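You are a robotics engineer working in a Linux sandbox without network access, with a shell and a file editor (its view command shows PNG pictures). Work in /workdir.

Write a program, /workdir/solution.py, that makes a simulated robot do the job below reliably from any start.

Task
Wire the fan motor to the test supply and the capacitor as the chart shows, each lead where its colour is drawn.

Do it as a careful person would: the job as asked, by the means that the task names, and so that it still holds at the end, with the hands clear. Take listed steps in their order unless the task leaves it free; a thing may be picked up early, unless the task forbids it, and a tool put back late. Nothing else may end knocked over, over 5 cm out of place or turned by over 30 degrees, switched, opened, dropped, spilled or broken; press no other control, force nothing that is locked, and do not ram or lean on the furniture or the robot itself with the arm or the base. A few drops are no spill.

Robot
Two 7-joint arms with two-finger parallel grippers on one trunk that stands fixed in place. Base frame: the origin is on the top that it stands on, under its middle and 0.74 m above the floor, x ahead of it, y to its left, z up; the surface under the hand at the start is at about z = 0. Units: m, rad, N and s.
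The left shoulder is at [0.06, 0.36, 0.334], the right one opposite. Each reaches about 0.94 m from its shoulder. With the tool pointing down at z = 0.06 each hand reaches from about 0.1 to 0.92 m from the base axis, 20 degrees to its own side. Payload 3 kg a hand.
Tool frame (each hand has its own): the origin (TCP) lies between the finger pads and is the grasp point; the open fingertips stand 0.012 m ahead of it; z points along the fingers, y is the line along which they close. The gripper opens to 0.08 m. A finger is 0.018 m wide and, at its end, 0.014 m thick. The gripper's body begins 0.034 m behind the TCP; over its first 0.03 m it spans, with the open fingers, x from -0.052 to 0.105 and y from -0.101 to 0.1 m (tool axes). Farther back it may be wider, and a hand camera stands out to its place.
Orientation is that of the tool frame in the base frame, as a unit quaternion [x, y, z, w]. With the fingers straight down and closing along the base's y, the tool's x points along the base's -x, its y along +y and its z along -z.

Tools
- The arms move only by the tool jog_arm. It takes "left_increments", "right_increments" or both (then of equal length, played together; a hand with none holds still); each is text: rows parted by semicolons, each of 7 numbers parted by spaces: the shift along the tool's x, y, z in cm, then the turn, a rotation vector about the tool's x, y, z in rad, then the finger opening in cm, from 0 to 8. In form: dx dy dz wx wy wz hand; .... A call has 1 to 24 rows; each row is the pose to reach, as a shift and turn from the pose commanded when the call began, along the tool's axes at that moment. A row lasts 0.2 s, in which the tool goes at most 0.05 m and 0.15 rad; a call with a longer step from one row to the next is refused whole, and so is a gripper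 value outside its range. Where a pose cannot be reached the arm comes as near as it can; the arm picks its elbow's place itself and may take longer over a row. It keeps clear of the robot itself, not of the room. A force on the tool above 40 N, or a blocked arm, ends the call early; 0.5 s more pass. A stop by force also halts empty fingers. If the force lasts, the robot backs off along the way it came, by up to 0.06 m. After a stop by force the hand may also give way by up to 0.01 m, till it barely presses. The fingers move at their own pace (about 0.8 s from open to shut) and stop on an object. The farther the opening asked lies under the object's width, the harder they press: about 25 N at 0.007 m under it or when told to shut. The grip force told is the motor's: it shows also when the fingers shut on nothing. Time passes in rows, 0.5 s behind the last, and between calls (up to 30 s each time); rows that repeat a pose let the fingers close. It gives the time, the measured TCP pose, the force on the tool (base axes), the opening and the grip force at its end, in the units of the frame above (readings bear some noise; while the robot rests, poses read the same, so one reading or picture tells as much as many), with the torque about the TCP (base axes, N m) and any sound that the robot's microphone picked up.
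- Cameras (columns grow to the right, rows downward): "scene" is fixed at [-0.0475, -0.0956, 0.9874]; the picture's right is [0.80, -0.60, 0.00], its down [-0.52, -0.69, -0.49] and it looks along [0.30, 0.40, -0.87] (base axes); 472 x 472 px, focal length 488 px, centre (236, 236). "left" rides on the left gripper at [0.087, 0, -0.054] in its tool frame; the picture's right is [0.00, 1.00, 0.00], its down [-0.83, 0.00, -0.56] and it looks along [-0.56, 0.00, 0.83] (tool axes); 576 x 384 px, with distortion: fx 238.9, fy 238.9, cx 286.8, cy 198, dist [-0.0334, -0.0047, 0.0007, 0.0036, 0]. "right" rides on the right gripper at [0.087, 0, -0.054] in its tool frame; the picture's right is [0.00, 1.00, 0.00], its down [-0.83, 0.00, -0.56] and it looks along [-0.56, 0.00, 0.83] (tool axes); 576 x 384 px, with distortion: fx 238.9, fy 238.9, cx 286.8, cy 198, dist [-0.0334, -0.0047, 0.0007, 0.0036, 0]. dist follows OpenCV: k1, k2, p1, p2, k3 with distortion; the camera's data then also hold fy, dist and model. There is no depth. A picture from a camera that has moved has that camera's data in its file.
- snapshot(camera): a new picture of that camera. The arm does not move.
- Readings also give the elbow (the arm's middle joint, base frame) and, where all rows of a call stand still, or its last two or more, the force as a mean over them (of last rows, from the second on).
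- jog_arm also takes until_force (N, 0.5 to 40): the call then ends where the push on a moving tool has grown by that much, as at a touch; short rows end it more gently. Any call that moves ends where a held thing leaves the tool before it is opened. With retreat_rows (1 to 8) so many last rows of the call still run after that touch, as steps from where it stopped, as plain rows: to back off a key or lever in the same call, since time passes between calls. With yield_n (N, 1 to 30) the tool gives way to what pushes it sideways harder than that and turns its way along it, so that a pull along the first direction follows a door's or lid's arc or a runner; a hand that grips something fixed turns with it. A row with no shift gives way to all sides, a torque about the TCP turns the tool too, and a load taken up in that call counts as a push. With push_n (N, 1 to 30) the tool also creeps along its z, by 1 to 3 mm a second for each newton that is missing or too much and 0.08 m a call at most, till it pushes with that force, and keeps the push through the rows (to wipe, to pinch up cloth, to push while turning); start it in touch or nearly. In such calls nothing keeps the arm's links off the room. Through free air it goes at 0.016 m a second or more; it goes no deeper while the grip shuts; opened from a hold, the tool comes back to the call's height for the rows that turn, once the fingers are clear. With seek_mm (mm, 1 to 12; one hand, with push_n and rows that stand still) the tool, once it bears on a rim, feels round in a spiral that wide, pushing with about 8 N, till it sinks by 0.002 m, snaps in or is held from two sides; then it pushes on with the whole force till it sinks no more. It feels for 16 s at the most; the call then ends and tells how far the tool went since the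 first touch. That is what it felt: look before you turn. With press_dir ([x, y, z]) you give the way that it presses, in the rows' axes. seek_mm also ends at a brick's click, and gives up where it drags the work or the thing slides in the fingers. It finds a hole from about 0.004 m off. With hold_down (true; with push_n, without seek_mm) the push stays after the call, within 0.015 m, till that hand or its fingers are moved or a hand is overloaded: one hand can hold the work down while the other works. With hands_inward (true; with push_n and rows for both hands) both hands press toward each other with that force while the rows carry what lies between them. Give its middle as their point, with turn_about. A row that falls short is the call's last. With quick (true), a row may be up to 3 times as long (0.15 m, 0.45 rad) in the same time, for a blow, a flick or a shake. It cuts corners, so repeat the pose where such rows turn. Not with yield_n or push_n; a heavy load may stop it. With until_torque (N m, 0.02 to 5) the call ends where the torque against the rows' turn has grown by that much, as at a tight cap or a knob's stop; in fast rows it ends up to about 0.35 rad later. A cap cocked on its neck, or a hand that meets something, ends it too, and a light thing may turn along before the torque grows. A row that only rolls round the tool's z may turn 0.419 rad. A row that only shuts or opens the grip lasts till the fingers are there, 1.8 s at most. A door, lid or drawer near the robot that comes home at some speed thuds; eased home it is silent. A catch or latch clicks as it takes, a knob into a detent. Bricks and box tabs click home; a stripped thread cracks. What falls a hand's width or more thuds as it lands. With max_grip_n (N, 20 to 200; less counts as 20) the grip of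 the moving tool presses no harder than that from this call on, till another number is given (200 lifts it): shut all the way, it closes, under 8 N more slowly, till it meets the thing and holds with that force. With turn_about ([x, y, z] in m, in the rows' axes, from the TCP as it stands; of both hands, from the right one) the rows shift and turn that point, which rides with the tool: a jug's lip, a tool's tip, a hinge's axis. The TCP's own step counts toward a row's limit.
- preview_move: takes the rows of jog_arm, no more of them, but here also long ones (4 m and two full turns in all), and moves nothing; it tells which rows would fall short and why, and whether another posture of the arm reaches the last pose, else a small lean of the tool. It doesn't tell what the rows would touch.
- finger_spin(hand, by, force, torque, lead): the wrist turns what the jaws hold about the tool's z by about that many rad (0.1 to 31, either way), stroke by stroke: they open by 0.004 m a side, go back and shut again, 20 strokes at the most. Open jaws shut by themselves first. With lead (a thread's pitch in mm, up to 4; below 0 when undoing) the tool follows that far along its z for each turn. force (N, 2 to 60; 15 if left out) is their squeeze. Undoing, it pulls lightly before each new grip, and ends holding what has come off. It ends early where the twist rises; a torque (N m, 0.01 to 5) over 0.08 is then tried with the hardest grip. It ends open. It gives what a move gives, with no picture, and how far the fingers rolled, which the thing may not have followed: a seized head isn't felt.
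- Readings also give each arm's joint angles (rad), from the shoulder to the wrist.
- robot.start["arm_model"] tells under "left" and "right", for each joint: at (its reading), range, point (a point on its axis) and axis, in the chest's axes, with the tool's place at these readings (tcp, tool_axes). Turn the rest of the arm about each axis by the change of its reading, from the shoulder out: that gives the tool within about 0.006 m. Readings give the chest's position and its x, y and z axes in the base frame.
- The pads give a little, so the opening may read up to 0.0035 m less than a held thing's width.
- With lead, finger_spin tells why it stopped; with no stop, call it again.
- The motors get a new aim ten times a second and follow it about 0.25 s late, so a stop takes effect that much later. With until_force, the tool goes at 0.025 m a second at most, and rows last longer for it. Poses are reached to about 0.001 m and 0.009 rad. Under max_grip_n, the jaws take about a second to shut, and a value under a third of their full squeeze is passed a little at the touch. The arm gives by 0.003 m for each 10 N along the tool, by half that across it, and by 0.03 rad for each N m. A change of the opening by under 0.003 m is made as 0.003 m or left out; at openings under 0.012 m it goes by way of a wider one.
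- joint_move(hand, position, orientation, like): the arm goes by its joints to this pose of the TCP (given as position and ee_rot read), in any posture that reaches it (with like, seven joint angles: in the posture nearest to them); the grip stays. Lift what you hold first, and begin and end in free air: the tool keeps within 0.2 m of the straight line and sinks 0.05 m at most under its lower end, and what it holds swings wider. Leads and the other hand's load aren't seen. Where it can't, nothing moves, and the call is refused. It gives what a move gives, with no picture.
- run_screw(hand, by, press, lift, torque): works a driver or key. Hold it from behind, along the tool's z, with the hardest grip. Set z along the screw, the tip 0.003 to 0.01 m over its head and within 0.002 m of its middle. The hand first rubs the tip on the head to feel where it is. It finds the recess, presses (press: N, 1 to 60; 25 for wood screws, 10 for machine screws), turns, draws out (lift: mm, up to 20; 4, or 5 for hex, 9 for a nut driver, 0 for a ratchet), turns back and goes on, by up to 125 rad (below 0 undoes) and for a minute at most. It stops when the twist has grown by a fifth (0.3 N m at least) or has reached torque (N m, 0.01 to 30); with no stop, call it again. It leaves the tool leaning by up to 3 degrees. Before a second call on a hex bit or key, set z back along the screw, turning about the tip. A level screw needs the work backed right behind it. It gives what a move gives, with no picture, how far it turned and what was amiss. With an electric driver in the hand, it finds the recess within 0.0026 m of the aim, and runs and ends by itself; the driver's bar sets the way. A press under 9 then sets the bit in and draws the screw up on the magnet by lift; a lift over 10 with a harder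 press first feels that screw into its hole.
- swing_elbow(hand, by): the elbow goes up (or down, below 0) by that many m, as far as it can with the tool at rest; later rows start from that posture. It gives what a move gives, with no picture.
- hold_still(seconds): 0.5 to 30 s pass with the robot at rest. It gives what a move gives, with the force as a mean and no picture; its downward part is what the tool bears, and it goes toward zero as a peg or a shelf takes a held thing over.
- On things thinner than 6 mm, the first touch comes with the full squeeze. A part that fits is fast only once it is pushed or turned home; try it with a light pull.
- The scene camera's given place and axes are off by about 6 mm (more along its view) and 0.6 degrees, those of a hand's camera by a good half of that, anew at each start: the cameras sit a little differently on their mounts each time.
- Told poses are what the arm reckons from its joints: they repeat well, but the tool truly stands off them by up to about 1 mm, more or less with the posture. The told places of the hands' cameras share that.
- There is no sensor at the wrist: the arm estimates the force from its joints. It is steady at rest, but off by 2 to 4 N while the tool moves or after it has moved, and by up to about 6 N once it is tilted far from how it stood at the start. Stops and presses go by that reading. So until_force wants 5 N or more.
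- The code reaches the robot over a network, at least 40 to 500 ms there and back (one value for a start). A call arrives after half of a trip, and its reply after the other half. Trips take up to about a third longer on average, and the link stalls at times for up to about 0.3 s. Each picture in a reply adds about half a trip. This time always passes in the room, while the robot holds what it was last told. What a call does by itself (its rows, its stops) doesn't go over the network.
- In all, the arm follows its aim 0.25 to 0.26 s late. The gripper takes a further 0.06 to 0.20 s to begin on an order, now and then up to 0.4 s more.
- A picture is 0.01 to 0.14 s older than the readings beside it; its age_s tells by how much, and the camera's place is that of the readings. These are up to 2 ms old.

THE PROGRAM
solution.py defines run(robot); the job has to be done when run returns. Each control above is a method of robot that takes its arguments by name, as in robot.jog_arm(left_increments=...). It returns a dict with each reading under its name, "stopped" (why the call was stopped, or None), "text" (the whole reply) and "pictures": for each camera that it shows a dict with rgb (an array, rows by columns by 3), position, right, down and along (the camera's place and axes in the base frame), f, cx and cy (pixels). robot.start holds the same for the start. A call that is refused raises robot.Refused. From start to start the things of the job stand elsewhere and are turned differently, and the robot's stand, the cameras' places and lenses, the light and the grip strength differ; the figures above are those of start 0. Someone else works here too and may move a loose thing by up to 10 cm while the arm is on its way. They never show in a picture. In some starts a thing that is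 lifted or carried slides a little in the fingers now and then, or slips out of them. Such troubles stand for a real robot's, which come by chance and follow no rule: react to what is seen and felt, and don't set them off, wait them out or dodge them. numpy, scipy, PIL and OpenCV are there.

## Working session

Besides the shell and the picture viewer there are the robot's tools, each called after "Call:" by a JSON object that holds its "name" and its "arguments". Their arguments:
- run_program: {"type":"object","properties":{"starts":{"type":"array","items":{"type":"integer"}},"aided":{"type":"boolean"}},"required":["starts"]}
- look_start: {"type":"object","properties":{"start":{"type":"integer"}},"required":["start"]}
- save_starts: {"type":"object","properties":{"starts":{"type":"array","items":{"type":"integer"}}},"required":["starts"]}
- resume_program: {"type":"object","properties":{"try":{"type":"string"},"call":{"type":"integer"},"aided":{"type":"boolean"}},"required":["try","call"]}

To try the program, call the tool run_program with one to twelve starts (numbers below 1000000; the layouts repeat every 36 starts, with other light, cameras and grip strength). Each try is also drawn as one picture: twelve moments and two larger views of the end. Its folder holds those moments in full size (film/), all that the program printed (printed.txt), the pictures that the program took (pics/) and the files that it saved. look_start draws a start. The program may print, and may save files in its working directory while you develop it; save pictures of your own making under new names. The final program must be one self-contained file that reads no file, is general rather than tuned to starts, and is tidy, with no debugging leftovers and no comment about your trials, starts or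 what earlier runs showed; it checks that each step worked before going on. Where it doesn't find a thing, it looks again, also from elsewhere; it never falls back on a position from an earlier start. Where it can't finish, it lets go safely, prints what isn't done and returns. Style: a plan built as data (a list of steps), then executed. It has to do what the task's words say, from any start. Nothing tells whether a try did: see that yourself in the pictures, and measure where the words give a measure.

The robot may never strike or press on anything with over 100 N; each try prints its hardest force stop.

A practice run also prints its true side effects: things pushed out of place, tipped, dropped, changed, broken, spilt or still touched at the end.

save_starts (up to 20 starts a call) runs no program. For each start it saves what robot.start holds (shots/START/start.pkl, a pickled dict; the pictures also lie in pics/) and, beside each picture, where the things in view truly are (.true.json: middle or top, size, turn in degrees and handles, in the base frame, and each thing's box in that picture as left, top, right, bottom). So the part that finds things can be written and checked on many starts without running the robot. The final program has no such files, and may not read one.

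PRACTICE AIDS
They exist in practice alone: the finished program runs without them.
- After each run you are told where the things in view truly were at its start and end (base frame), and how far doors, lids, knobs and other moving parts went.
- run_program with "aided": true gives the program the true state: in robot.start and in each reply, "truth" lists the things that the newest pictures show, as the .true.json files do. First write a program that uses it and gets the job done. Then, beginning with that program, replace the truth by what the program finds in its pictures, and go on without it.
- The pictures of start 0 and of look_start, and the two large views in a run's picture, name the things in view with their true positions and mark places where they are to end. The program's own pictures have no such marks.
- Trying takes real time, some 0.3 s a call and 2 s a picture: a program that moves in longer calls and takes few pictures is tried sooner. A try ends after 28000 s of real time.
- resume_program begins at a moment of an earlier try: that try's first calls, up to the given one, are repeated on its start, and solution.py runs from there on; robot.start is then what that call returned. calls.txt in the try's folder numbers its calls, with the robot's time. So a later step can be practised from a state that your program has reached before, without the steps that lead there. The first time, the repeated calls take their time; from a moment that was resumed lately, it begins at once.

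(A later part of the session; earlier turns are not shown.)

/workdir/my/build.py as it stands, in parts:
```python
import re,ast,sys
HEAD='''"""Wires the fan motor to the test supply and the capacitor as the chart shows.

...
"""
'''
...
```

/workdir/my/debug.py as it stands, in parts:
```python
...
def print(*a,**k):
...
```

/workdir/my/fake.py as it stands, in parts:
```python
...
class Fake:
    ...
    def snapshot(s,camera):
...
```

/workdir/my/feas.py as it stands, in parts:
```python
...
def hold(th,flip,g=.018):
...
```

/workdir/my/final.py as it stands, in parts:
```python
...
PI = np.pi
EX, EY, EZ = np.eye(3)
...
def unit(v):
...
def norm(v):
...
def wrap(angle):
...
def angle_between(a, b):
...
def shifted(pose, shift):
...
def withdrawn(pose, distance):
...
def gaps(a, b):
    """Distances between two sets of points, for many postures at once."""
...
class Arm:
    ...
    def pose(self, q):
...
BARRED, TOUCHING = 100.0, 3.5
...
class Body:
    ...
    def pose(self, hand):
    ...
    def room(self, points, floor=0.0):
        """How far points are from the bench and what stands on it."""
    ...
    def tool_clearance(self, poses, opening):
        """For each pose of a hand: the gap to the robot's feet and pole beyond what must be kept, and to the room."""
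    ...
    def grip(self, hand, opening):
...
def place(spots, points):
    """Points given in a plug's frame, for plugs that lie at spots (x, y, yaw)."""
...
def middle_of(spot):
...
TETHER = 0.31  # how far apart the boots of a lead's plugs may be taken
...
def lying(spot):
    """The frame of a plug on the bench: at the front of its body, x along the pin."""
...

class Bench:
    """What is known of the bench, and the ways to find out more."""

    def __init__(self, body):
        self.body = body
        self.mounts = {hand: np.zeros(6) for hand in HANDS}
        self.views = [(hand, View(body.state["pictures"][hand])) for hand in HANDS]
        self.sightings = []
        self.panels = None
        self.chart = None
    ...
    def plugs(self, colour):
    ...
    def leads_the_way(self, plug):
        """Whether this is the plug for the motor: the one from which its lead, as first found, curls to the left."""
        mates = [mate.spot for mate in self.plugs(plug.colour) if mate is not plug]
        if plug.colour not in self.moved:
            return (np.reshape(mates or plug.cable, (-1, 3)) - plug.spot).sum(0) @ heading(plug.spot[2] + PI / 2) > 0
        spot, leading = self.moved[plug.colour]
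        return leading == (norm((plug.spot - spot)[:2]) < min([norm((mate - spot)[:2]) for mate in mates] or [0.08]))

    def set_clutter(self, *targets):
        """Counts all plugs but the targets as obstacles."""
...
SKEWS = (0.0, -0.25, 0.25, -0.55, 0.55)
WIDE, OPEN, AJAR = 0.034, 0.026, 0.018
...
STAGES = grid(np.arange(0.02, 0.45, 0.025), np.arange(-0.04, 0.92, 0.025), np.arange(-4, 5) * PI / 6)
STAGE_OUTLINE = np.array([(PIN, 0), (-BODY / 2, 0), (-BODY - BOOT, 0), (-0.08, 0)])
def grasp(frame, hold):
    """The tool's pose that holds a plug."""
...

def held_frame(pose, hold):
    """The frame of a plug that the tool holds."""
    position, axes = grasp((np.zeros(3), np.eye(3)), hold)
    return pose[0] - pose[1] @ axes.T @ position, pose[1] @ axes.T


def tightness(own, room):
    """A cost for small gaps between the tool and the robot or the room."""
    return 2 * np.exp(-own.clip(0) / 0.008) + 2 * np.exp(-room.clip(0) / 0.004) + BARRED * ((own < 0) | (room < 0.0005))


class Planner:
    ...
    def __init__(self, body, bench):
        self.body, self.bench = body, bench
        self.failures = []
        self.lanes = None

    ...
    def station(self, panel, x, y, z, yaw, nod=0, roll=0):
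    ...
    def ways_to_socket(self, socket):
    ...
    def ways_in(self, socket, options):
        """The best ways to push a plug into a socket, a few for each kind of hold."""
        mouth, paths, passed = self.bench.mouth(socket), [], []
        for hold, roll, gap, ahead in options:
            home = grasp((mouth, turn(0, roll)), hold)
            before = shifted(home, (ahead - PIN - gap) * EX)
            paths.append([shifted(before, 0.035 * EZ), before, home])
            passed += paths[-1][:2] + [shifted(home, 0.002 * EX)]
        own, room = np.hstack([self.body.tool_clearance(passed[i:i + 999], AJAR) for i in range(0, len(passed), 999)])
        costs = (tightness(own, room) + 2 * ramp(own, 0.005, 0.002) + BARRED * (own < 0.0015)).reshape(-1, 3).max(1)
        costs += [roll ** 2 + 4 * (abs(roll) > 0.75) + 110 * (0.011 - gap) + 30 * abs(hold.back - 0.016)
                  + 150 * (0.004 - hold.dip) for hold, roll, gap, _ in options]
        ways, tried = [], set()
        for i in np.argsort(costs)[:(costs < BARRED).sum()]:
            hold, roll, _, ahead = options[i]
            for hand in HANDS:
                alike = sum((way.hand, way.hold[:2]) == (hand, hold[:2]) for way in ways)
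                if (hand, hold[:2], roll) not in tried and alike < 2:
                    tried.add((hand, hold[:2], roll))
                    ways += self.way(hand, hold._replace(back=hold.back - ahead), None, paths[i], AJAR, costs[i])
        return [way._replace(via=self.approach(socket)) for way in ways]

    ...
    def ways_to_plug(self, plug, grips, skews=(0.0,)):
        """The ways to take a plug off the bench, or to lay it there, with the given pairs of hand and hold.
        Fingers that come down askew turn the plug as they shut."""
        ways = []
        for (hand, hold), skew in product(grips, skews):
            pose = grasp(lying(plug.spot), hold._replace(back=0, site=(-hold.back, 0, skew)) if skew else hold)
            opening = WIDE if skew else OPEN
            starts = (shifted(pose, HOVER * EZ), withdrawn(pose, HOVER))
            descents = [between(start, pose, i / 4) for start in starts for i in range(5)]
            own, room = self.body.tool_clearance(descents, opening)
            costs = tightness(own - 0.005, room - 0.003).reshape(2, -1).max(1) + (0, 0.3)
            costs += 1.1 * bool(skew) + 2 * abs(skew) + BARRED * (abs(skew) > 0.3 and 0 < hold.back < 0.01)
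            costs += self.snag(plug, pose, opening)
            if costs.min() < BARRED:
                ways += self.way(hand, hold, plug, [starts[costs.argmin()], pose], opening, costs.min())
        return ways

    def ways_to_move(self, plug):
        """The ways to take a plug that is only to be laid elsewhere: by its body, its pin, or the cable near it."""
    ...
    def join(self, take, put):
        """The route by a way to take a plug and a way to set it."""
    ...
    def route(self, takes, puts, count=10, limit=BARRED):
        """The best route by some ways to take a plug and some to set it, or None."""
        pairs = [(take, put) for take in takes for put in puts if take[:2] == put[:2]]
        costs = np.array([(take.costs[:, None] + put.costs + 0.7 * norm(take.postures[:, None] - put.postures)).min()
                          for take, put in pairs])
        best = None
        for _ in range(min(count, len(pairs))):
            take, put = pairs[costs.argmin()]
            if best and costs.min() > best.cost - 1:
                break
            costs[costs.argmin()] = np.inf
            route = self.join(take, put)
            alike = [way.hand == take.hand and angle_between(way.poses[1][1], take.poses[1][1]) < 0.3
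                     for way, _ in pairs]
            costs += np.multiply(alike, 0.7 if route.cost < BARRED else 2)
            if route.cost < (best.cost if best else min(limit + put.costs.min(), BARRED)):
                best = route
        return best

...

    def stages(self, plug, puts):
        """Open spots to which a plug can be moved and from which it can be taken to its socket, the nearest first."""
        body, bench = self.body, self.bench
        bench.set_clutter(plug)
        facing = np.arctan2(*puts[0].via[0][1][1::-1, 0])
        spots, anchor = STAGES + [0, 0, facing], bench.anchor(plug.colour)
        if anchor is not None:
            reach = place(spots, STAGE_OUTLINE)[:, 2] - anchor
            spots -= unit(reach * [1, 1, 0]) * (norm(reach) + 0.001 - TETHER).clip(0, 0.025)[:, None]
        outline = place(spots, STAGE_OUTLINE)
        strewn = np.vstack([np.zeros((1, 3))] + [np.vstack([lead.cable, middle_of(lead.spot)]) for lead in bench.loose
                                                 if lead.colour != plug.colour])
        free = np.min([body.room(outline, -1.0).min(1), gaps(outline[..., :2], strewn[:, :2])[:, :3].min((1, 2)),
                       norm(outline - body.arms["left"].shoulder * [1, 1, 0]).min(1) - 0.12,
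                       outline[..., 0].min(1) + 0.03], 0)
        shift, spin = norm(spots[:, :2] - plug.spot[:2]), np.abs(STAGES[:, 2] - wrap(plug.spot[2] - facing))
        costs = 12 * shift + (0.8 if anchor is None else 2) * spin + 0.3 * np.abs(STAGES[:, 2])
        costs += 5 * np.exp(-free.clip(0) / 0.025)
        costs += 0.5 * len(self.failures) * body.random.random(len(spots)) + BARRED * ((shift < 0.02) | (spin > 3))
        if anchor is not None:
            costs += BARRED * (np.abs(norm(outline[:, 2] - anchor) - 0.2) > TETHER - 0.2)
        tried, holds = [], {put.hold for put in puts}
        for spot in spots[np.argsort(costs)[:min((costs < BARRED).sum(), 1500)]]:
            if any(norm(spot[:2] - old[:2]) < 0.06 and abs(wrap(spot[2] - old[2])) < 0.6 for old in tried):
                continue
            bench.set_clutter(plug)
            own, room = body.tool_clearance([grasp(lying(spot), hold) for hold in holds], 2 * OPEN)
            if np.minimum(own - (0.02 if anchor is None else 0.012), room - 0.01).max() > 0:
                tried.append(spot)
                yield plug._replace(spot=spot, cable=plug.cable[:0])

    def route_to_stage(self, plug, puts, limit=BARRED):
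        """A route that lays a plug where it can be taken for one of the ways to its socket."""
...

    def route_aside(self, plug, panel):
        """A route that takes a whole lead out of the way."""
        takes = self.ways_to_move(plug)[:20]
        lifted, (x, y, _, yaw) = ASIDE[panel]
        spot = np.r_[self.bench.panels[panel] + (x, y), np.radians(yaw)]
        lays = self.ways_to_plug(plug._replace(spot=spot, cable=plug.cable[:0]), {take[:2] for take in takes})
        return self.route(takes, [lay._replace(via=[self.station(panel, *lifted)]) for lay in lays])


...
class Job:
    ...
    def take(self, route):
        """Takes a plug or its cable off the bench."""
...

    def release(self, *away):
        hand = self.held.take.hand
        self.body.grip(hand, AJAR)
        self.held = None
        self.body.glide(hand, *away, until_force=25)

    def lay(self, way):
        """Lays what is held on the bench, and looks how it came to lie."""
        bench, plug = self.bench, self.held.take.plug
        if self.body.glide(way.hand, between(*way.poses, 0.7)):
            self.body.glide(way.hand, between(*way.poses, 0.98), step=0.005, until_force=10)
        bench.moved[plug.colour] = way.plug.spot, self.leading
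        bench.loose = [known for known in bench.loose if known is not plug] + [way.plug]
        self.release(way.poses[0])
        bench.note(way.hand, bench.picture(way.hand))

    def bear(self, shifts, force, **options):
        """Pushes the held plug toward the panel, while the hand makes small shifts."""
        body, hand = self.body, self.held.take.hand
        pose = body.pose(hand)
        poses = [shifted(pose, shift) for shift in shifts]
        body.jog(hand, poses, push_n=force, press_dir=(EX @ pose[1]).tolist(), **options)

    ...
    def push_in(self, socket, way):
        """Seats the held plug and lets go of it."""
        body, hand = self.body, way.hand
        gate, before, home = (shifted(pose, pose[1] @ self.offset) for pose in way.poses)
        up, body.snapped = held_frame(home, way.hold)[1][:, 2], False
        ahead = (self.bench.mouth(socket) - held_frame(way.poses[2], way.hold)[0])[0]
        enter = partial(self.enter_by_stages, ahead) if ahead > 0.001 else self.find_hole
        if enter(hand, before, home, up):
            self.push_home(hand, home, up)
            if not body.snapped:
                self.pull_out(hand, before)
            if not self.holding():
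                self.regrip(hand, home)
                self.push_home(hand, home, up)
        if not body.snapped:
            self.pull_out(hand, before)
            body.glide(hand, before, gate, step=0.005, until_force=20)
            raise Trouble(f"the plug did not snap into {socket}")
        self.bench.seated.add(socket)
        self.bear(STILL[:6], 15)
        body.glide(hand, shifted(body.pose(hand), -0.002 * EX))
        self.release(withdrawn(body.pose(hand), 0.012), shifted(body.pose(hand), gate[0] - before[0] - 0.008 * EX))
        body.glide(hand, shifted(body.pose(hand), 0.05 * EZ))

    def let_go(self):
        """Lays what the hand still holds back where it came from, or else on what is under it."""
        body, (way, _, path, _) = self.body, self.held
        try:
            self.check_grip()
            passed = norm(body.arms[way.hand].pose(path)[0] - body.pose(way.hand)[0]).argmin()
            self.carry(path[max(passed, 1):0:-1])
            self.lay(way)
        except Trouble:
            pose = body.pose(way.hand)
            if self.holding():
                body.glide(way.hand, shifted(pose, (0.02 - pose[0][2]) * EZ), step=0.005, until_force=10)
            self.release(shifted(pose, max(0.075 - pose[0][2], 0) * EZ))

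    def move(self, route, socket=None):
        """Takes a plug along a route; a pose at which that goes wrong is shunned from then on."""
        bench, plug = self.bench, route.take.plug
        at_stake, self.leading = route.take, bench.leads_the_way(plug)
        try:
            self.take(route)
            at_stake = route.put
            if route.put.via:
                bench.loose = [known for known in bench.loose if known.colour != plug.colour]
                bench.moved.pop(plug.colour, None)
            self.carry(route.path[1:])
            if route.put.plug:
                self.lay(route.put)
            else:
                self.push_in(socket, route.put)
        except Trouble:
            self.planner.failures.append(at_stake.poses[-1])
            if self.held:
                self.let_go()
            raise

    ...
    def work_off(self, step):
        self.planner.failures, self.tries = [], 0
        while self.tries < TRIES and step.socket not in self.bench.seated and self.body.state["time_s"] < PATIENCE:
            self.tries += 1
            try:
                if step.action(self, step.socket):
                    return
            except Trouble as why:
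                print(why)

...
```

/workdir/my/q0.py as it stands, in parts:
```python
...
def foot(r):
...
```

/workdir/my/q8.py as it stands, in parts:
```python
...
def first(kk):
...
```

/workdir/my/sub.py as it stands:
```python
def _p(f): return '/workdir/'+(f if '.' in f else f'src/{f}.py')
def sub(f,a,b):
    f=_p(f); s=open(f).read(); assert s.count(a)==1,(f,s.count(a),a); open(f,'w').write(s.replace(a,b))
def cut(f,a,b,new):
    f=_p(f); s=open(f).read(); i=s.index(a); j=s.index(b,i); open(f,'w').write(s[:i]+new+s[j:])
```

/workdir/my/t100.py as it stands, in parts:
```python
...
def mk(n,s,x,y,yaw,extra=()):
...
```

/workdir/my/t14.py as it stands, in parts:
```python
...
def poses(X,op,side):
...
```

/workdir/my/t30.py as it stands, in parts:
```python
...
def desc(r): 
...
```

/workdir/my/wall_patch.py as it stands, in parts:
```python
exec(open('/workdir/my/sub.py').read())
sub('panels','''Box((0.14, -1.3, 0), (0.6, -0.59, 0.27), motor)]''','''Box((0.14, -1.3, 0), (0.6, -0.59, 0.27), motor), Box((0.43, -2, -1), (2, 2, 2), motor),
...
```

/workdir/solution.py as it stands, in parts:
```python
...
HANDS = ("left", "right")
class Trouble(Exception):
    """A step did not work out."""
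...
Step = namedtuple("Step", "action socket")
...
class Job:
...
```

View /workdir/my/z.png

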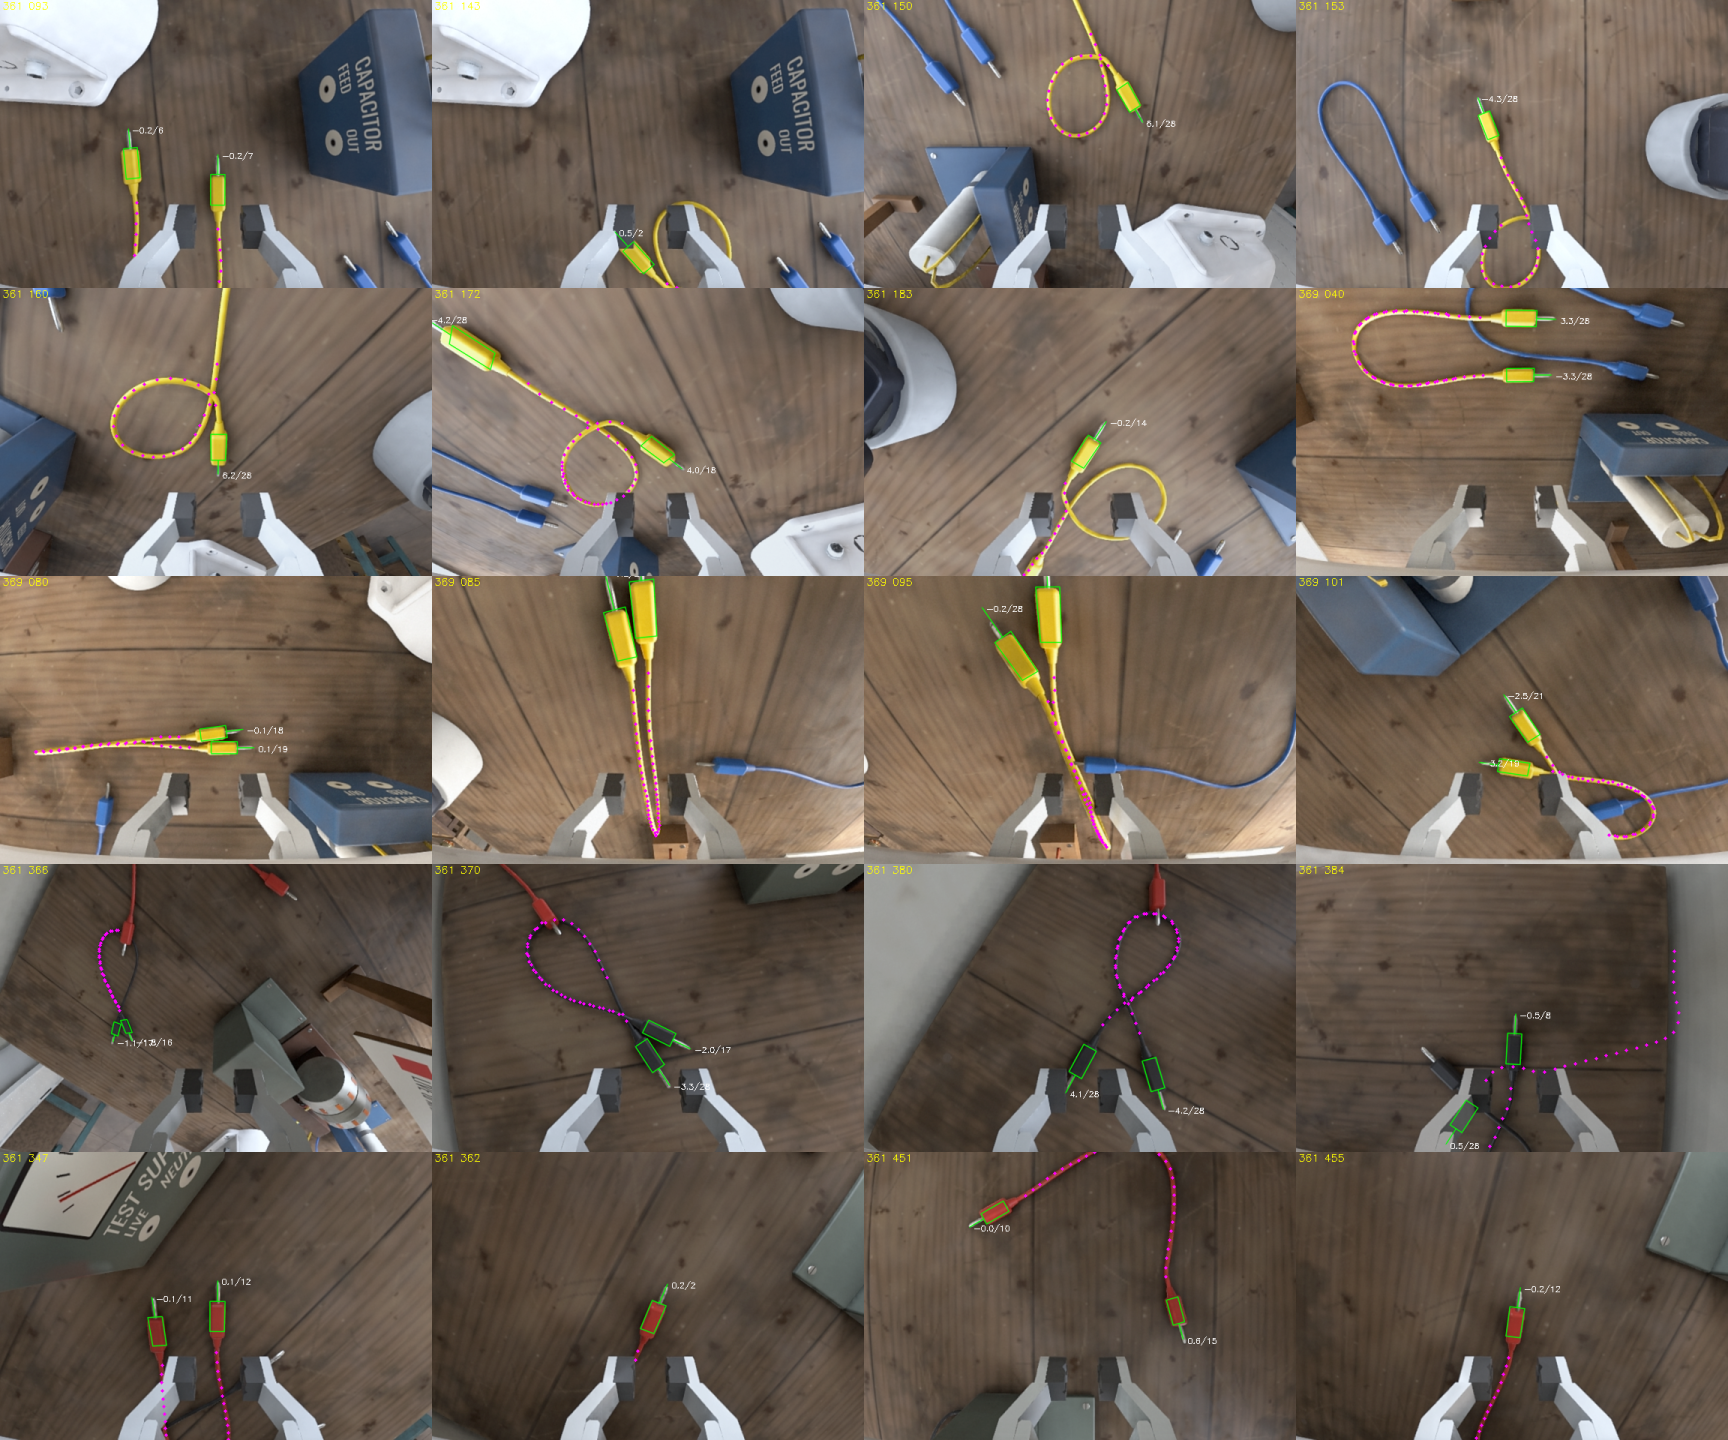

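```bash
cd /workdir && python - <<'EOF'
exec(open('my/sub.py').read())
sub('bench','''        """Whether this is the plug for the motor: the one from which its lead, as first found, curls to the left."""
        mates = [mate.spot for mate in self.plugs(plug.colour) if mate is not plug]
''','''        """Whether this is the plug for the motor: the one from which its lead curls to the left.
        Where the lead's course does not show that from both ends, it goes by how the lead was first found."""
        curls = [curl(end) for end in self.plugs(plug.colour)]
        if curls and min(curls) < -1.5 and max(curls) > 1.5:
            return curl(plug) > 0
        mates = [mate.spot for mate in self.plugs(plug.colour) if mate is not plug]
''')
sub('bench','''class Bench:
''','''def curl(plug):
    """The angle by which a plug's cable bends toward the plug's left."""
    return plug.spot[2] - plug.cable[-1, 2] if len(plug.cable) else 0.0


class Bench:
''')
sub('plan','''        self.failures = []
''','''        self.failures, self.staged = [], []
''')
sub('plan','''        """Open spots to which a plug can be moved and from which it can be taken to its socket, the nearest first."""
''','''        """Open spots to which a plug can be moved and from which it can be taken to its socket, the nearest first.
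        After a spot where the plug did not stay, those come first that differ from it and stretch the lead less."""
''')
sub('plan','''        if anchor is not None:
            costs += BARRED * (np.abs(norm(outline[:, 2] - anchor) - 0.2) > TETHER - 0.2)
''','''        costs += 3 * sum(alike(spots, old) for old in self.staged)
        if anchor is not None:
            spans, span = norm(outline[:, 2] - anchor), norm(place(plug.spot, STAGE_OUTLINE)[2] - anchor)
            costs += BARRED * (np.abs(spans - 0.2) > TETHER - 0.2) + 25 * len(self.staged) * (spans - span).clip(0)
''')
sub('plan','''            if any(norm(spot[:2] - old[:2]) < 0.06 and abs(wrap(spot[2] - old[2])) < 0.6 for old in tried):
''','''            if any(alike(spot, old) for old in tried):
''')
sub('plan','''def tightness(own, room):''','''def alike(spots, spot):
    return (norm(spots[..., :2] - spot[:2]) < 0.06) & (np.abs(wrap(spots[..., 2] - spot[2])) < 0.6)


def tightness(own, room):''')
sub('plan','''                alike = sum((way.hand, way.hold[:2]) == (hand, hold[:2]) for way in ways)
                if (hand, hold[:2], roll) not in tried and alike < 2:''','''                kindred = sum((way.hand, way.hold[:2]) == (hand, hold[:2]) for way in ways)
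                if (hand, hold[:2], roll) not in tried and kindred < 2:''')
sub('plan','''            alike = [way.hand == take.hand and angle_between(way.poses[1][1], take.poses[1][1]) < 0.3
                     for way, _ in pairs]
            costs += np.multiply(alike, 0.7''','''            kindred = [way.hand == take.hand and angle_between(way.poses[1][1], take.poses[1][1]) < 0.3
                       for way, _ in pairs]
            costs += np.multiply(kindred, 0.7''')
sub('task','''    def release(self, *away):
        hand = self.held.take.hand
        self.body.grip(hand, AJAR)
''','''    def release(self, opening, *away):
        hand = self.held.take.hand
        self.body.grip(hand, opening)
''')
sub('task','self.release(way.poses[0])','self.release(WIDE, way.poses[0])')
sub('task','''        self.release(withdrawn(body.pose(hand), 0.012), shifted(body.pose(hand), gate[0] - before[0] - 0.008 * EX))
''','''        pose = body.pose(hand)
        self.release(AJAR, withdrawn(pose, 0.012), shifted(pose, gate[0] - before[0] - 0.008 * EX))
''')
sub('task','self.release(shifted(pose, max(','self.release(OPEN, shifted(pose, max(')
sub('task','''            if route.put.plug:
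                self.lay(route.put)
''','''            if route.put.plug:
                self.planner.staged.append(route.put.plug.spot)
                self.lay(route.put)
''')
sub('task','self.planner.failures, self.tries = [], 0','self.planner.failures, self.planner.staged, self.tries = [], [], 0')
EOF
grep -n "alike" src/*.py; grep -h "^GO.*cable" runs/0[4-6]*/log.txt | wc -l;  grep "^GO.*cable" runs/0[4-6]*/log.txt | sed 's/runs.//;s/.log.txt:GO//' | cut -c1-100 | tail -40
cat > my/t104.py <<'EOF'
exec(open('/workdir/my/t100.py').read().split("if __name__")[0])
def f(a):
    n,s,x,y,yaw,extra=a; j,H=mk(n,s,x,y,yaw,extra); pl=j.planner; puts=pl.ways_to_socket(s); out=[str(a)]
    for k in range(4):
        t=time.time(); r=pl.route_to_stage(H,puts); out.append(str(r and (desc(r),(r.put.plug.spot*[100,100,180/PI]).round(1).tolist(),round(time.time()-t))))
        if not r: break
        pl.staged.append(r.put.plug.spot)
    return '\n   '.join(out)
with Pool(2) as p:
  for o in p.imap(f,((1,'FEED',.198,.183,-84,()),(1,'FEED',.167,.176,-91,('START','OUT')),(1,'FEED',.115,.195,-150,()),(1,'OUT',.198,.16,-84,()))): P(o)
EOF
OMP_NUM_THREADS=1 python my/t104.py
```

```text
src/plan.py:71:def alike(spots, spot):
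src/plan.py:305:        costs += 3 * sum(alike(spots, old) for old in self.staged)
src/plan.py:311:            if any(alike(spot, old) for old in tried):
31
040_start0 blue(0.212,0.253,128) l1/15 cable12 -> (0.480,0.115,60) cost 8.7 t 64 snap 7
040_start13 yellow(0.165,0.254,126) l1/15 cable16 -> (0.195,0.185,90) cost 9.8 t 59 snap 8
040_start13 red(0.404,0.664,-109) l0/15 cable6 -> (0.445,0.760,-90) cost 3.9 t 792 snap 33
043_start9 yellow(0.231,0.114,89) l1/15 cable6 -> (0.295,0.085,90) cost 7.3 t 149 snap 10
044_start20 yellow(0.162,0.245,110) l1/-15 cable16 -> (0.195,0.185,90) cost 9.1 t 70 snap 8
044_start26 yellow(0.189,0.246,115) l0/15 cable14 -> (0.220,0.185,90) cost 8.2 t 85 snap 8
049_start36 blue(0.213,0.253,128) l1/15 cable12 -> (0.480,0.114,60) cost 9.0 t 61 snap 7
049_start49 yellow(0.161,0.253,126) l1/15 cable16 -> (0.195,0.185,90) cost 9.8 t 78 snap 8
049_start49 red(0.405,0.664,-108) l0/0 cable8 -> (0.445,0.760,-90) cost 4.6 t 842 snap 30
049_start52 blue(0.345,-0.080,-169) l0/0 cable21 -> (0.320,-0.015,-180) cost 11.3 t 1516 snap 100
049_start52 blue(0.339,-0.080,-167) l0/0 cable21 -> (0.320,-0.015,-180) cost 10.5 t 1556 snap 104
049_start52 blue(0.331,-0.072,-172) l0/15 cable21 -> (0.320,-0.015,-180) cost 17.1 t 1640 snap 115
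049_start52 blue(0.326,-0.071,-169) l0/15 cable21 -> (0.320,-0.015,-180) cost 10.6 t 1674 snap 118
049_start68 yellow(0.153,0.240,116) l1/0 cable12 -> (0.220,0.110,75) cost 10.7 t 388 snap 18
049_start71 yellow(0.234,0.212,89) l1/0 cable8 -> (0.195,0.085,90) cost 7.7 t 86 snap 9
050_start81 yellow(0.232,0.115,90) l1/15 cable6 -> (0.295,0.110,90) cost 7.4 t 164 snap 10
054_start55 yellow(0.210,0.236,58) r0/0 cable6 -> (0.220,0.060,60) cost 7.4 t 172 snap 10
054_start56 yellow(0.161,0.243,114) l1/-15 cable16 -> (0.195,0.185,90) cost 9.1 t 72 snap 8
054_start62 yellow(0.188,0.247,116) l0/15 cable14 -> (0.220,0.185,90) cost 7.9 t 74 snap 8
054_start66 blue(0.355,0.070,37) l1/0 cable6 -> (0.395,0.035,60) cost 4.0 t 289 snap 11
055_start72 blue(0.213,0.254,128) l1/15 cable12 -> (0.480,0.116,60) cost 9.2 t 69 snap 7
055_start85 yellow(0.165,0.252,126) l1/15 cable14 -> (0.195,0.185,90) cost 10.0 t 87 snap 8
055_start85 red(0.403,0.662,-108) l0/15 cable8 -> (0.445,0.760,-90) cost 4.8 t 793 snap 26
055_start91 yellow(0.208,0.235,56) r0/15 cable6 -> (0.195,0.110,60) cost 8.9 t 74 snap 8
056_start144 blue(0.213,0.253,128) l1/15 cable12 -> (0.480,0.115,60) cost 9.3 t 83 snap 7
057_start63 yellow(0.236,-0.006,169) l0/15 cable21 -> (0.270,0.035,-180) cost 12.0 t 725 snap 18
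061_start229 yellow(0.166,0.252,124) l1/15 cable14 -> (0.195,0.185,90) cost 9.3 t 78 snap 8
061_start229 red(0.403,0.661,-108) l0/15 cable8 -> (0.445,0.760,-90) cost 4.7 t 738 snap 25
061_start235 yellow(0.208,0.235,56) r0/0 cable6 -> (0.195,0.110,60) cost 6.8 t 79 snap 7
061_start251 yellow(0.233,0.211,90) l1/0 cable8 -> (0.220,0.135,90) cost 12.6 t 72 snap 7
064_start317 blue(0.246,0.183,91) l0/-15 cable8 -> (0.295,0.135,90) cost 6.0 t 1070 snap 27
(1, 'FEED', 0.198, 0.183, -84, ())
   ('l0/-40s:4', [17.0, 13.5, -100.0], 4)
   ('l0/-40s:4', [17.0, 13.5, -100.0], 7)
   None
(1, 'FEED', 0.167, 0.176, -91, ('START', 'OUT'))
   ('r0/-20s:6', [14.7, 15.0, -160.0], 16)
   None
(1, 'FEED', 0.115, 0.195, -150, ())
   ('r0/-20s:12', [12.3, 15.4, -160.0], 6)
   ('r0/-20s:12', [12.3, 15.4, -160.0], 15)
   None
(1, 'OUT', 0.198, 0.16, -84, ())
   ('l0/-40:3', [17.0, 11.0, -70.0], 9)
   ('r0/-20s:5', [17.0, 16.0, -130.0], 6)
   ('r0/-20s:8', [9.5, 13.5, -100.0], 8)
   ('l1/0s:13', [12.0, 58.5, -100.0], 16)
```

```bash
cd /workdir && cat > my/t105.py <<'EOF'
exec(open('/workdir/my/t100.py').read().split("if __name__")[0])
def f(a):
    n,s,x,y,yaw,extra,st=a; j,H=mk(n,s,x,y,yaw,extra); pl=j.planner; puts=pl.ways_to_socket(s); out=[str(a)]
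    pl.staged=[np.array(q)*[.01,.01,PI/180] for q in st]; takes=pl.ways_to_move(H)[:14]
    for stage in islice(pl.stages(H,puts),16):
        lays=pl.ways_to_plug(stage,{t[:2] for t in takes}); T=pl.ways_to_plug(stage,{p[:2] for p in puts}); on=pl.route(T,puts,2); r=lays and on and pl.route(takes,lays,3)
        out.append(f"{(stage.spot*[100,100,180/PI]).round(1).tolist()} lays {len(lays)} takes {len(T)} onward {on and desc(on)} move {r and desc(r)}")
    return '\n   '.join(out)
with Pool(2) as p:
  for o in p.imap(f,((1,'FEED',.198,.183,-84,(),[(17,13.5,-100)]),(1,'FEED',.167,.176,-91,('START','OUT'),[(14.7,15,-160)]))): P(o)
EOF
OMP_NUM_THREADS=1 python my/t105.py
```

```text
(1, 'FEED', 0.198, 0.183, -84, (), [(17, 13.5, -100)])
   [19.5, 16.0, -40.0] lays 0 takes 5 onward l0/5/15:14 move []
   [24.5, 31.0, -130.0] lays 0 takes 4 onward r1/20/40:9 move []
   [9.8, 14.3, -100.0] lays 2 takes 1 onward None move None
   [34.5, 31.0, -70.0] lays 0 takes 0 onward None move []
   [17.0, 53.5, -70.0] lays 0 takes 5 onward None move []
   [12.0, 58.5, -100.0] lays 0 takes 6 onward None move []
   [42.0, 31.0, -100.0] lays 0 takes 0 onward None move []
   [17.0, 13.5, -100.0] lays 9 takes 1 onward l1/0/-46:21 move l0/-40s:4
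   [4.5, 56.0, -100.0] lays 0 takes 5 onward None move []
   [12.3, 15.4, -160.0] lays 2 takes 7 onward r1/20/40:6 move r0/-20s:13
   [12.2, 16.4, -40.0] lays 9 takes 1 onward l0/5/15:11 move l0/-40s:5
   [17.0, 63.5, -70.0] lays 0 takes 2 onward None move []
   [7.0, 63.5, -100.0] lays 3 takes 6 onward None move None
   [14.5, 21.0, -190.0] lays 0 takes 4 onward r1/20/40:6 move []
   [12.0, 58.5, -40.0] lays 5 takes 6 onward None move None
   [9.5, 51.0, -70.0] lays 0 takes 4 onward None move []
(1, 'FEED', 0.167, 0.176, -91, ('START', 'OUT'), [(14.7, 15, -160)])
   [14.5, 16.0, -100.0] lays 7 takes 7 onward None move None
   [19.6, 12.2, -100.0] lays 8 takes 8 onward None move None
   [24.5, 31.0, -130.0] lays 0 takes 0 onward None move []
   [15.1, 15.2, -40.0] lays 0 takes 4 onward l0/5/10:10 move []
   [7.7, 15.3, -130.0] lays 0 takes 4 onward None move []
   [14.5, 53.5, -100.0] lays 0 takes 4 onward None move []
   [9.5, 58.5, -100.0] lays 0 takes 5 onward None move []
   [37.0, 31.0, -100.0] lays 0 takes 0 onward None move []
   [2.0, 53.5, -100.0] lays 0 takes 4 onward None move []
   [14.5, 63.5, -100.0] lays 2 takes 5 onward None move None
   [44.5, 33.5, -100.0] lays 0 takes 0 onward None move []
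   [4.5, 63.5, -100.0] lays 2 takes 5 onward None move None
   [14.5, 53.5, -40.0] lays 0 takes 5 onward None move []
   [9.5, 68.5, -100.0] lays 2 takes 5 onward None move None
   [14.5, 61.0, -40.0] lays 2 takes 5 onward None move None
   [19.5, 68.5, -70.0] lays 0 takes 5 onward None move []
```

```bash
cd /workdir && python - <<'EOF'
exec(open('my/sub.py').read())
cut('plan','    def stages(self, plug, puts):','    def route_aside(','''    def stages(self, plug, takes, puts):
        """Open spots to which a plug can be moved and from which it can be taken to its socket, the nearest first.
        After a spot where the plug did not stay, those come first that differ from it and stretch the lead less."""
        def roomy(spot, ways, skews, opening, spare):
            holds = {way.hold for way in ways}
            poses = [grasp(lying(spot), askew(hold, skew)) for hold in holds for skew in skews]
            return (np.transpose(body.tool_clearance(poses, opening)) > spare).all(1).any()

        body, bench = self.body, self.bench
        bench.set_clutter(plug)
        (station, axes), foot = puts[0].via[0], body.arms["left"].shoulder * [1, 1, 0]
        facing = np.arctan2(*axes[1::-1, 0])
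        spots, anchor = STAGES + [0, 0, facing], bench.anchor(plug.colour)
        if anchor is not None:
            reach = place(spots, STAGE_OUTLINE)[:, 2] - anchor
            spots -= unit(reach * [1, 1, 0]) * (norm(reach) + 0.001 - TETHER).clip(0, 0.025)[:, None]
        outline = place(spots, STAGE_OUTLINE)
        strewn = np.vstack([np.zeros((1, 3))] + [np.vstack([lead.cable, middle_of(lead.spot)]) for lead in bench.loose
                                                 if lead.colour != plug.colour])
        free = np.min([body.room(outline, -1.0).min(1), gaps(outline[..., :2], strewn[:, :2])[:, :3].min((1, 2)),
                       norm(outline - foot).min(1) - 0.12, outline[..., 0].min(1) + 0.03], 0)
        shift, spin = norm(spots[:, :2] - plug.spot[:2]), np.abs(STAGES[:, 2] - wrap(plug.spot[2] - facing))
        costs = 12 * shift + (0.8 if anchor is None else 2) * spin + 0.3 * np.abs(STAGES[:, 2])
        costs += 5 * np.exp(-free.clip(0) / 0.025) + 3 * sum(alike(spots, old) for old in self.staged)
        costs += 0.5 * len(self.failures) * body.random.random(len(spots)) + BARRED * ((shift < 0.02) | (spin > 3))
        if anchor is not None:
            spans, span = norm(outline[:, 2] - anchor), norm(place(plug.spot, STAGE_OUTLINE)[2] - anchor)
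            costs += BARRED * (np.abs(spans - 0.2) > TETHER - 0.2) + 25 * len(self.staged) * (spans - span).clip(0)
            costs += BARRED * (np.outer(spots[:, 1] - foot[1], np.r_[plug.spot[1], station[1]] - foot[1]) < 0).all(1)
        tried, spare = [], (0.02 if anchor is None else 0.012, 0.01)
        for spot in spots[np.argsort(costs)[:min((costs < BARRED).sum(), 1500)]]:
            if any(alike(spot, old) for old in tried):
                continue
            bench.set_clutter(plug)
            if roomy(spot, takes, [0], OPEN, (0.005, 0.004)) and roomy(spot, puts, self.skews(), 2 * OPEN, spare):
                tried.append(spot)
                yield plug._replace(spot=spot, cable=plug.cable[:0])

    def skews(self):
        """How far askew the fingers may have to come down on a plug where it is laid next."""
        return SKEWS[:1 + 2 * len(self.staged)]

    def route_to_stage(self, plug, puts, limit=BARRED):
        """A route that lays a plug where it can be taken for one of the ways to its socket."""
        takes = self.ways_to_move(plug)[:14]
        for stage in islice(self.stages(plug, takes, puts), 12 if takes else 0):
            lays = self.ways_to_plug(stage, {take[:2] for take in takes})
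            if lays and self.route(self.ways_to_plug(stage, {put[:2] for put in puts}, self.skews()), puts, 2, limit):
                route = self.route(takes, lays, 3, limit + 4)
                if route:
                    return route
        return None

''')
sub('plan','''            pose = grasp(lying(plug.spot), hold._replace(back=0, site=(-hold.back, 0, skew)) if skew else hold)
''','''            pose = grasp(lying(plug.spot), askew(hold, skew))
''')
sub('plan','''def held_frame(pose, hold):''','''def askew(hold, skew):
    """A hold on a plug, turned about the upright."""
    return hold._replace(back=0, site=(-hold.back, 0, skew)) if skew else hold


def held_frame(pose, hold):''')
sub('my/t105.py','pl.stages(H,puts),16','pl.stages(H,takes,puts),12')
sub('my/t105.py','{p[:2] for p in puts})','{p[:2] for p in puts},pl.skews())')
EOF
time OMP_NUM_THREADS=1 python my/t105.py;  OMP_NUM_THREADS=1 python my/t104.py
```

```text
(1, 'FEED', 0.198, 0.183, -84, (), [(17, 13.5, -100)])
   [17.3, 14.6, -40.0] lays 2 takes 14 onward l0/5/15:12 move r1/-15s:7
   [9.8, 14.3, -100.0] lays 2 takes 6 onward None move None
   [12.0, 16.0, -160.0] lays 2 takes 18 onward r1/20/40:7 move r0/-20s:15
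   [17.0, 13.5, -100.0] lays 9 takes 10 onward None move None
   [10.3, 17.4, -40.0] lays 10 takes 0 onward None move None
   [17.0, 19.0, -220.0] lays 0 takes 5 onward None move []
   [39.5, 33.5, -70.0] lays 0 takes 0 onward None move []
(1, 'FEED', 0.167, 0.176, -91, ('START', 'OUT'), [(14.7, 15, -160)])
   [14.5, 16.0, -100.0] lays 7 takes 13 onward None move None
   [19.6, 12.2, -100.0] lays 8 takes 9 onward None move None
   [7.7, 15.3, -130.0] lays 0 takes 4 onward None move []
   [14.5, 16.0, -40.0] lays 1 takes 6 onward l0/5/10s:14 move r0/-20s:8
   [14.5, 21.0, -220.0] lays 0 takes 12 onward l0/10/15:20 move []
   [7.4, 16.7, -70.0] lays 6 takes 0 onward None move None
   [14.5, 16.0, -160.0] lays 4 takes 3 onward l1/0/-46:24 move r0/-20s:8
   [39.5, 33.5, -70.0] lays 0 takes 0 onward None move []
(1, 'FEED', 0.198, 0.183, -84, ())
   ('l0/-40s:4', [17.0, 13.5, -100.0], 3)
   ('r1/-15s:7', [17.3, 14.6, -40.0], 8)
   ('l0/-40s:4', [19.5, 16.0, -100.0], 4)
   ('l0/-20s:15', [19.5, 21.0, -10.0], 7)
(1, 'FEED', 0.167, 0.176, -91, ('START', 'OUT'))
   ('r0/-20s:6', [14.7, 15.0, -160.0], 15)
   ('r0/-20s:8', [14.5, 16.0, -40.0], 15)
   ('r0/-20s:8', [14.5, 16.0, -40.0], 20)
   ('r0/-20s:8', [14.5, 16.0, -40.0], 26)
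(1, 'FEED', 0.115, 0.195, -150, ())
   ('r0/-20s:12', [12.3, 15.4, -160.0], 6)
   ('r1/-15s:7', [17.3, 14.6, -40.0], 22)
   ('r0/-20s:6', [19.5, 16.0, -100.0], 4)
   ('r0/-20s:6', [19.5, 16.0, -100.0], 7)
(1, 'OUT', 0.198, 0.16, -84, ())
   ('l0/-40:3', [17.0, 11.0, -70.0], 10)
   ('r0/-20s:5', [17.0, 16.0, -130.0], 7)
   ('l0/-40:1', [24.5, 11.0, -70.0], 10)
   ('r0/-20s:11', [9.5, 16.0, -130.0], 7)
real	0m40.024s
user	1m16.437s
sys	0m0.632s
```

```bash
cd /workdir && for n in 369 361; do grep -n snapshot runs/068_start$n/calls.txt | sed -n 8,22p | cut -d: -f2 | tr '\n' ';'; echo; done; sed -n 118,130p runs/068_start369/calls.txt | tr '\n' ';'; echo; sed -n 190,203p runs/068_start361/calls.txt | tr '\n' ';'
python my/build.py dev && cat >> solution.py <<'EOF'
_rc=Bench.read_chart
def _r(self): self.chart=dict(LIVE='red',MAIN='red',NEUTRAL='black',COMMON='black',LINK='yellow',FEED='yellow',START='blue',OUT='blue'); self.seated={'LINK'}; self.set_clutter()
Bench.read_chart=_r
def make_plan(b): return [Step(Job.plug_in,'FEED')]
def _i(self): raise Trouble('enough')
Bench.inspect=_i
EOF
```

```text
38 114.4 s snapshot;55 175.4 s snapshot;61 192.0 s snapshot;65 220.7 s snapshot;74 244.0 s snapshot;79 282.2 s snapshot;117 403.9 s snapshot;125 434.6 s snapshot;134 452.8 s snapshot;141 476.0 s snapshot;150 504.5 s snapshot;159 523.2 s snapshot;169 555.4 s snapshot;178 573.1 s snapshot;187 604.8 s snapshot;
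32 97.4 s snapshot;43 150.2 s snapshot;54 172.3 s snapshot;61 192.5 s snapshot;70 241.9 s snapshot;113 387.3 s snapshot;119 400.6 s snapshot;122 408.8 s snapshot;128 448.3 s snapshot;139 470.3 s snapshot;149 519.9 s snapshot;184 641.6 s snapshot;195 676.0 s snapshot;204 695.6 s snapshot;210 715.9 s snapshot;
118 417.8 s joint_move;119 420.4 s joint_move;120 424.3 s joint_move;121 429.4 s joint_move;122 431.3 s joint_move;123 433.2 s joint_move;124 434.4 s jog_arm;125 434.6 s snapshot;126 437.7 s jog_arm;127 439.4 s jog_arm;128 440.9 s jog_arm;129 445.4 s jog_arm;130 446.6 s jog_arm;
190 670.1 s joint_move;191 671.8 s joint_move;192 673.0 s joint_move;193 674.3 s joint_move;194 675.7 s jog_arm;195 676.0 s snapshot;196 679.5 s jog_arm;197 681.3 s jog_arm;198 682.7 s jog_arm;199 687.5 s jog_arm;200 688.7 s jog_arm;201 690.3 s jog_arm;202 692.2 s jog_arm;203 695.3 s jog_arm;1923 lines; longest 120
```

Call:
{"name": "resume_program", "arguments": {"try": "068_start369", "call": 116, "aided": true}}

```text
start 369: the program crashed; ended at 404 s after 0 calls; force stops 0; side effects: none; picture: runs/069_start369/film.png
truly, at the start (base frame, m): black patch lead middle [0.247, 0.79, 0.003]; black plug middle [0.187, 0.693, 0.007], turned 162.0 degrees; black plug middle [0.236, 0.677, 0.007], turned 162.0 degrees; red patch lead middle [0.36, 0.88, 0.003]; red plug middle [0.331, 0.77, 0.007], turned 179.0 degrees; red plug middle [0.383, 0.769, 0.007], turned 179.0 degrees; yellow patch lead middle [0.193, -0.01, 0.003]; yellow plug middle [0.166, 0.101, 0.007], turned 0.0 degrees; yellow plug middle [0.218, 0.101, 0.007], turned 1.0 degrees; blue patch lead middle [0.165, 0.116, 0.003]; blue plug middle [0.162, 0.23, 0.007], turned -12.0 degrees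; blue plug middle [0.212, 0.219, 0.007], turned -12.0 degrees
truly, at the end (base frame, m): black patch lead middle [0.247, 0.79, 0.003]; black plug middle [0.187, 0.693, 0.007], turned 162.0 degrees; black plug middle [0.236, 0.677, 0.007], turned 162.0 degrees; red patch lead middle [0.36, 0.88, 0.003]; red plug middle [0.331, 0.77, 0.007], turned 179.0 degrees; red plug middle [0.383, 0.769, 0.007], turned 179.0 degrees; yellow patch lead middle [0.169, 0.367, 0.022]; yellow plug middle [0.14, 0.203, 0.007], turned 130.0 degrees; yellow plug middle [0.248, 0.47, 0.042], turned 90.0 degrees; blue patch lead middle [0.447, -0.035, 0.004]; blue plug middle [0.307, -0.027, 0.007], turned 69.0 degrees; blue plug middle [0.473, 0.107, 0.008], turned -10.0 degrees
Traceback (most recent call last):
  File "solution.py", line 1927, in run
    job = Job(robot)
  File "solution.py", line 1600, in __init__
    self.bench = Bench(self.body)
                 ~~~~~^^^^^^^^^^^
  File "solution.py", line 1030, in __init__
    self.views = [(hand, View(body.state["pictures"][hand])) for hand in HANDS]
                              ~~~~~~~~~~~~~~~~~~~~~~^^^^^^
KeyError: 'left'
```

```bash
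cd /workdir && cat > my/resume_hack.py <<'EOF'
_run=run
def run(robot):
    robot.start['pictures']={h:robot.snapshot(camera=h)['pictures'][h] for h in HANDS}
    if 'arm_model' not in robot.start: raise SystemExit('no arm model')
    _run(robot)
EOF
cat my/resume_hack.py >> solution.py
```

```text
(no output)
```

Call:
{"name": "resume_program", "arguments": {"try": "068_start369", "call": 116, "aided": true}}

```text
start 369: the program ran to its end; ended at 680 s after 99 calls; force stops 0; side effects: none; picture: runs/070_start369/film.png
truly, at the start (base frame, m): black patch lead middle [0.247, 0.79, 0.003]; black plug middle [0.187, 0.693, 0.007], turned 162.0 degrees; black plug middle [0.236, 0.677, 0.007], turned 162.0 degrees; red patch lead middle [0.36, 0.88, 0.003]; red plug middle [0.331, 0.77, 0.007], turned 179.0 degrees; red plug middle [0.383, 0.769, 0.007], turned 179.0 degrees; yellow patch lead middle [0.193, -0.01, 0.003]; yellow plug middle [0.166, 0.101, 0.007], turned 0.0 degrees; yellow plug middle [0.218, 0.101, 0.007], turned 1.0 degrees; blue patch lead middle [0.165, 0.116, 0.003]; blue plug middle [0.162, 0.23, 0.007], turned -12.0 degrees; blue plug middle [0.212, 0.219, 0.007], turned -12.0 degrees
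truly, at the end (base frame, m): red patch lead middle [0.36, 0.88, 0.003]; yellow patch lead middle [0.177, 0.355, 0.031]; yellow plug middle [0.248, 0.245, 0.042], turned -90.0 degrees; yellow plug middle [0.248, 0.47, 0.042], turned 90.0 degrees; blue patch lead middle [0.447, -0.035, 0.004]; blue plug middle [0.307, -0.027, 0.007], turned 69.0 degrees; blue plug middle [0.473, 0.107, 0.008], turned -10.0 degrees
enough
Not wired: LIVE, NEUTRAL, COMMON, MAIN, START, OUT
```

```bash
cd /workdir && grep "^GO\|DBG note\|^the" runs/070_start369/log.txt | cut -c1-130; cp -r src bak/src_070
python - <<'EOF'
import re
for r in ('064','065'):
    import glob
    for f in sorted(glob.glob(f'/workdir/runs/{r}_*/printed.txt')): print(f[14:26], open(f).read().strip().replace('\n',' | ')[:230])
EOF
```

```text
DBG note 6 yel(0.138,0.189,-96)13 blu(0.476,0.120,87)6
GO yellow(0.138,0.189,-96) r1/-15  -> (0.170,0.135,-100) cost 2.9 t 486 snap 6
DBG note 7 yel(0.140,0.190,-95)28 blu(0.476,0.120,87)6
DBG note 8 
DBG note 9 yel(0.157,0.199,-95)23
GO yellow(0.157,0.199,-95) r0/-20 skew -> (0.120,0.160,-160) cost 14.5 t 555 snap 9
DBG note 10 yel(0.158,0.200,-93)23
DBG note 11 yel(0.133,0.157,-124)23
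GO yellow(0.133,0.157,-124) r1/35/40/16 skew -> socket cost 11.7 t 611 snap 11
DBG note 12 yel(0.135,0.156,-122)23
064_start243 the left hand was held up on its way | the fingers do not hold the yellow lead | there is no way to take the yellow lead to LINK | there is no way to take the yellow lead to LINK | the plug did not snap into START | the plug did n
064_start245 Not wired: LIVE, NEUTRAL, COMMON, MAIN
064_start262 the left arm did not keep to its way | there is no way to take the yellow lead to FEED | there is no way to take the yellow lead to FEED | there is no way to take the yellow lead to FEED | there is no room to take the blue lead | 
064_start279 Not wired: LIVE, NEUTRAL, COMMON, MAIN
064_start281 the plug did not snap into LINK | there is no way to take the yellow lead to LINK | there is no way to take the yellow lead to LINK | the left hand was held up on its way | the plug did not snap into START | there is no way to tak
064_start298 Not wired: LIVE, NEUTRAL, COMMON, MAIN
064_start315 the left hand was held up on its way | the left hand was held up on its way | the plug did not snap into LINK | there is no way to take the yellow lead to LINK | there is no way to take the yellow lead to LINK | there is no way to
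064_start317 the left hand was held up on its way | the plug did not snap into LINK | there is no way to take the yellow lead to FEED | there is no way to take the yellow lead to FEED | there is no way to take the yellow lead to FEED | no hand
064_start334 Not wired: LIVE, NEUTRAL, COMMON, MAIN
065_start226 All four leads are plugged in as the chart shows.
065_start243 the plug did not snap into MAIN | All four leads are plugged in as the chart shows.
065_start245 All four leads are plugged in as the chart shows.
065_start262 there is no way to take the yellow lead to FEED | there is no way to take the yellow lead to FEED | there is no way to take the yellow lead to FEED | there is no way to take the blue lead to OUT | there is no way to take the blue 
065_start279 the left hand was held up on its way | All four leads are plugged in as the chart shows.
065_start281 All four leads are plugged in as the chart shows.
065_start298 All four leads are plugged in as the chart shows.
065_start315 there is no way to take the yellow lead to FEED | there is no way to take the yellow lead to FEED | there is no way to take the yellow lead to FEED | no hand can get at FEED | Not wired: FEED
065_start317 All four leads are plugged in as the chart shows.
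065_start334 there is no way to take the yellow lead to FEED | there is no way to take the yellow lead to FEED | there is no way to take the yellow lead to FEED | no hand can get at FEED | Not wired: FEED
065_start351 All four leads are plugged in as the chart shows.
065_start353 All four leads are plugged in as the chart shows.
```

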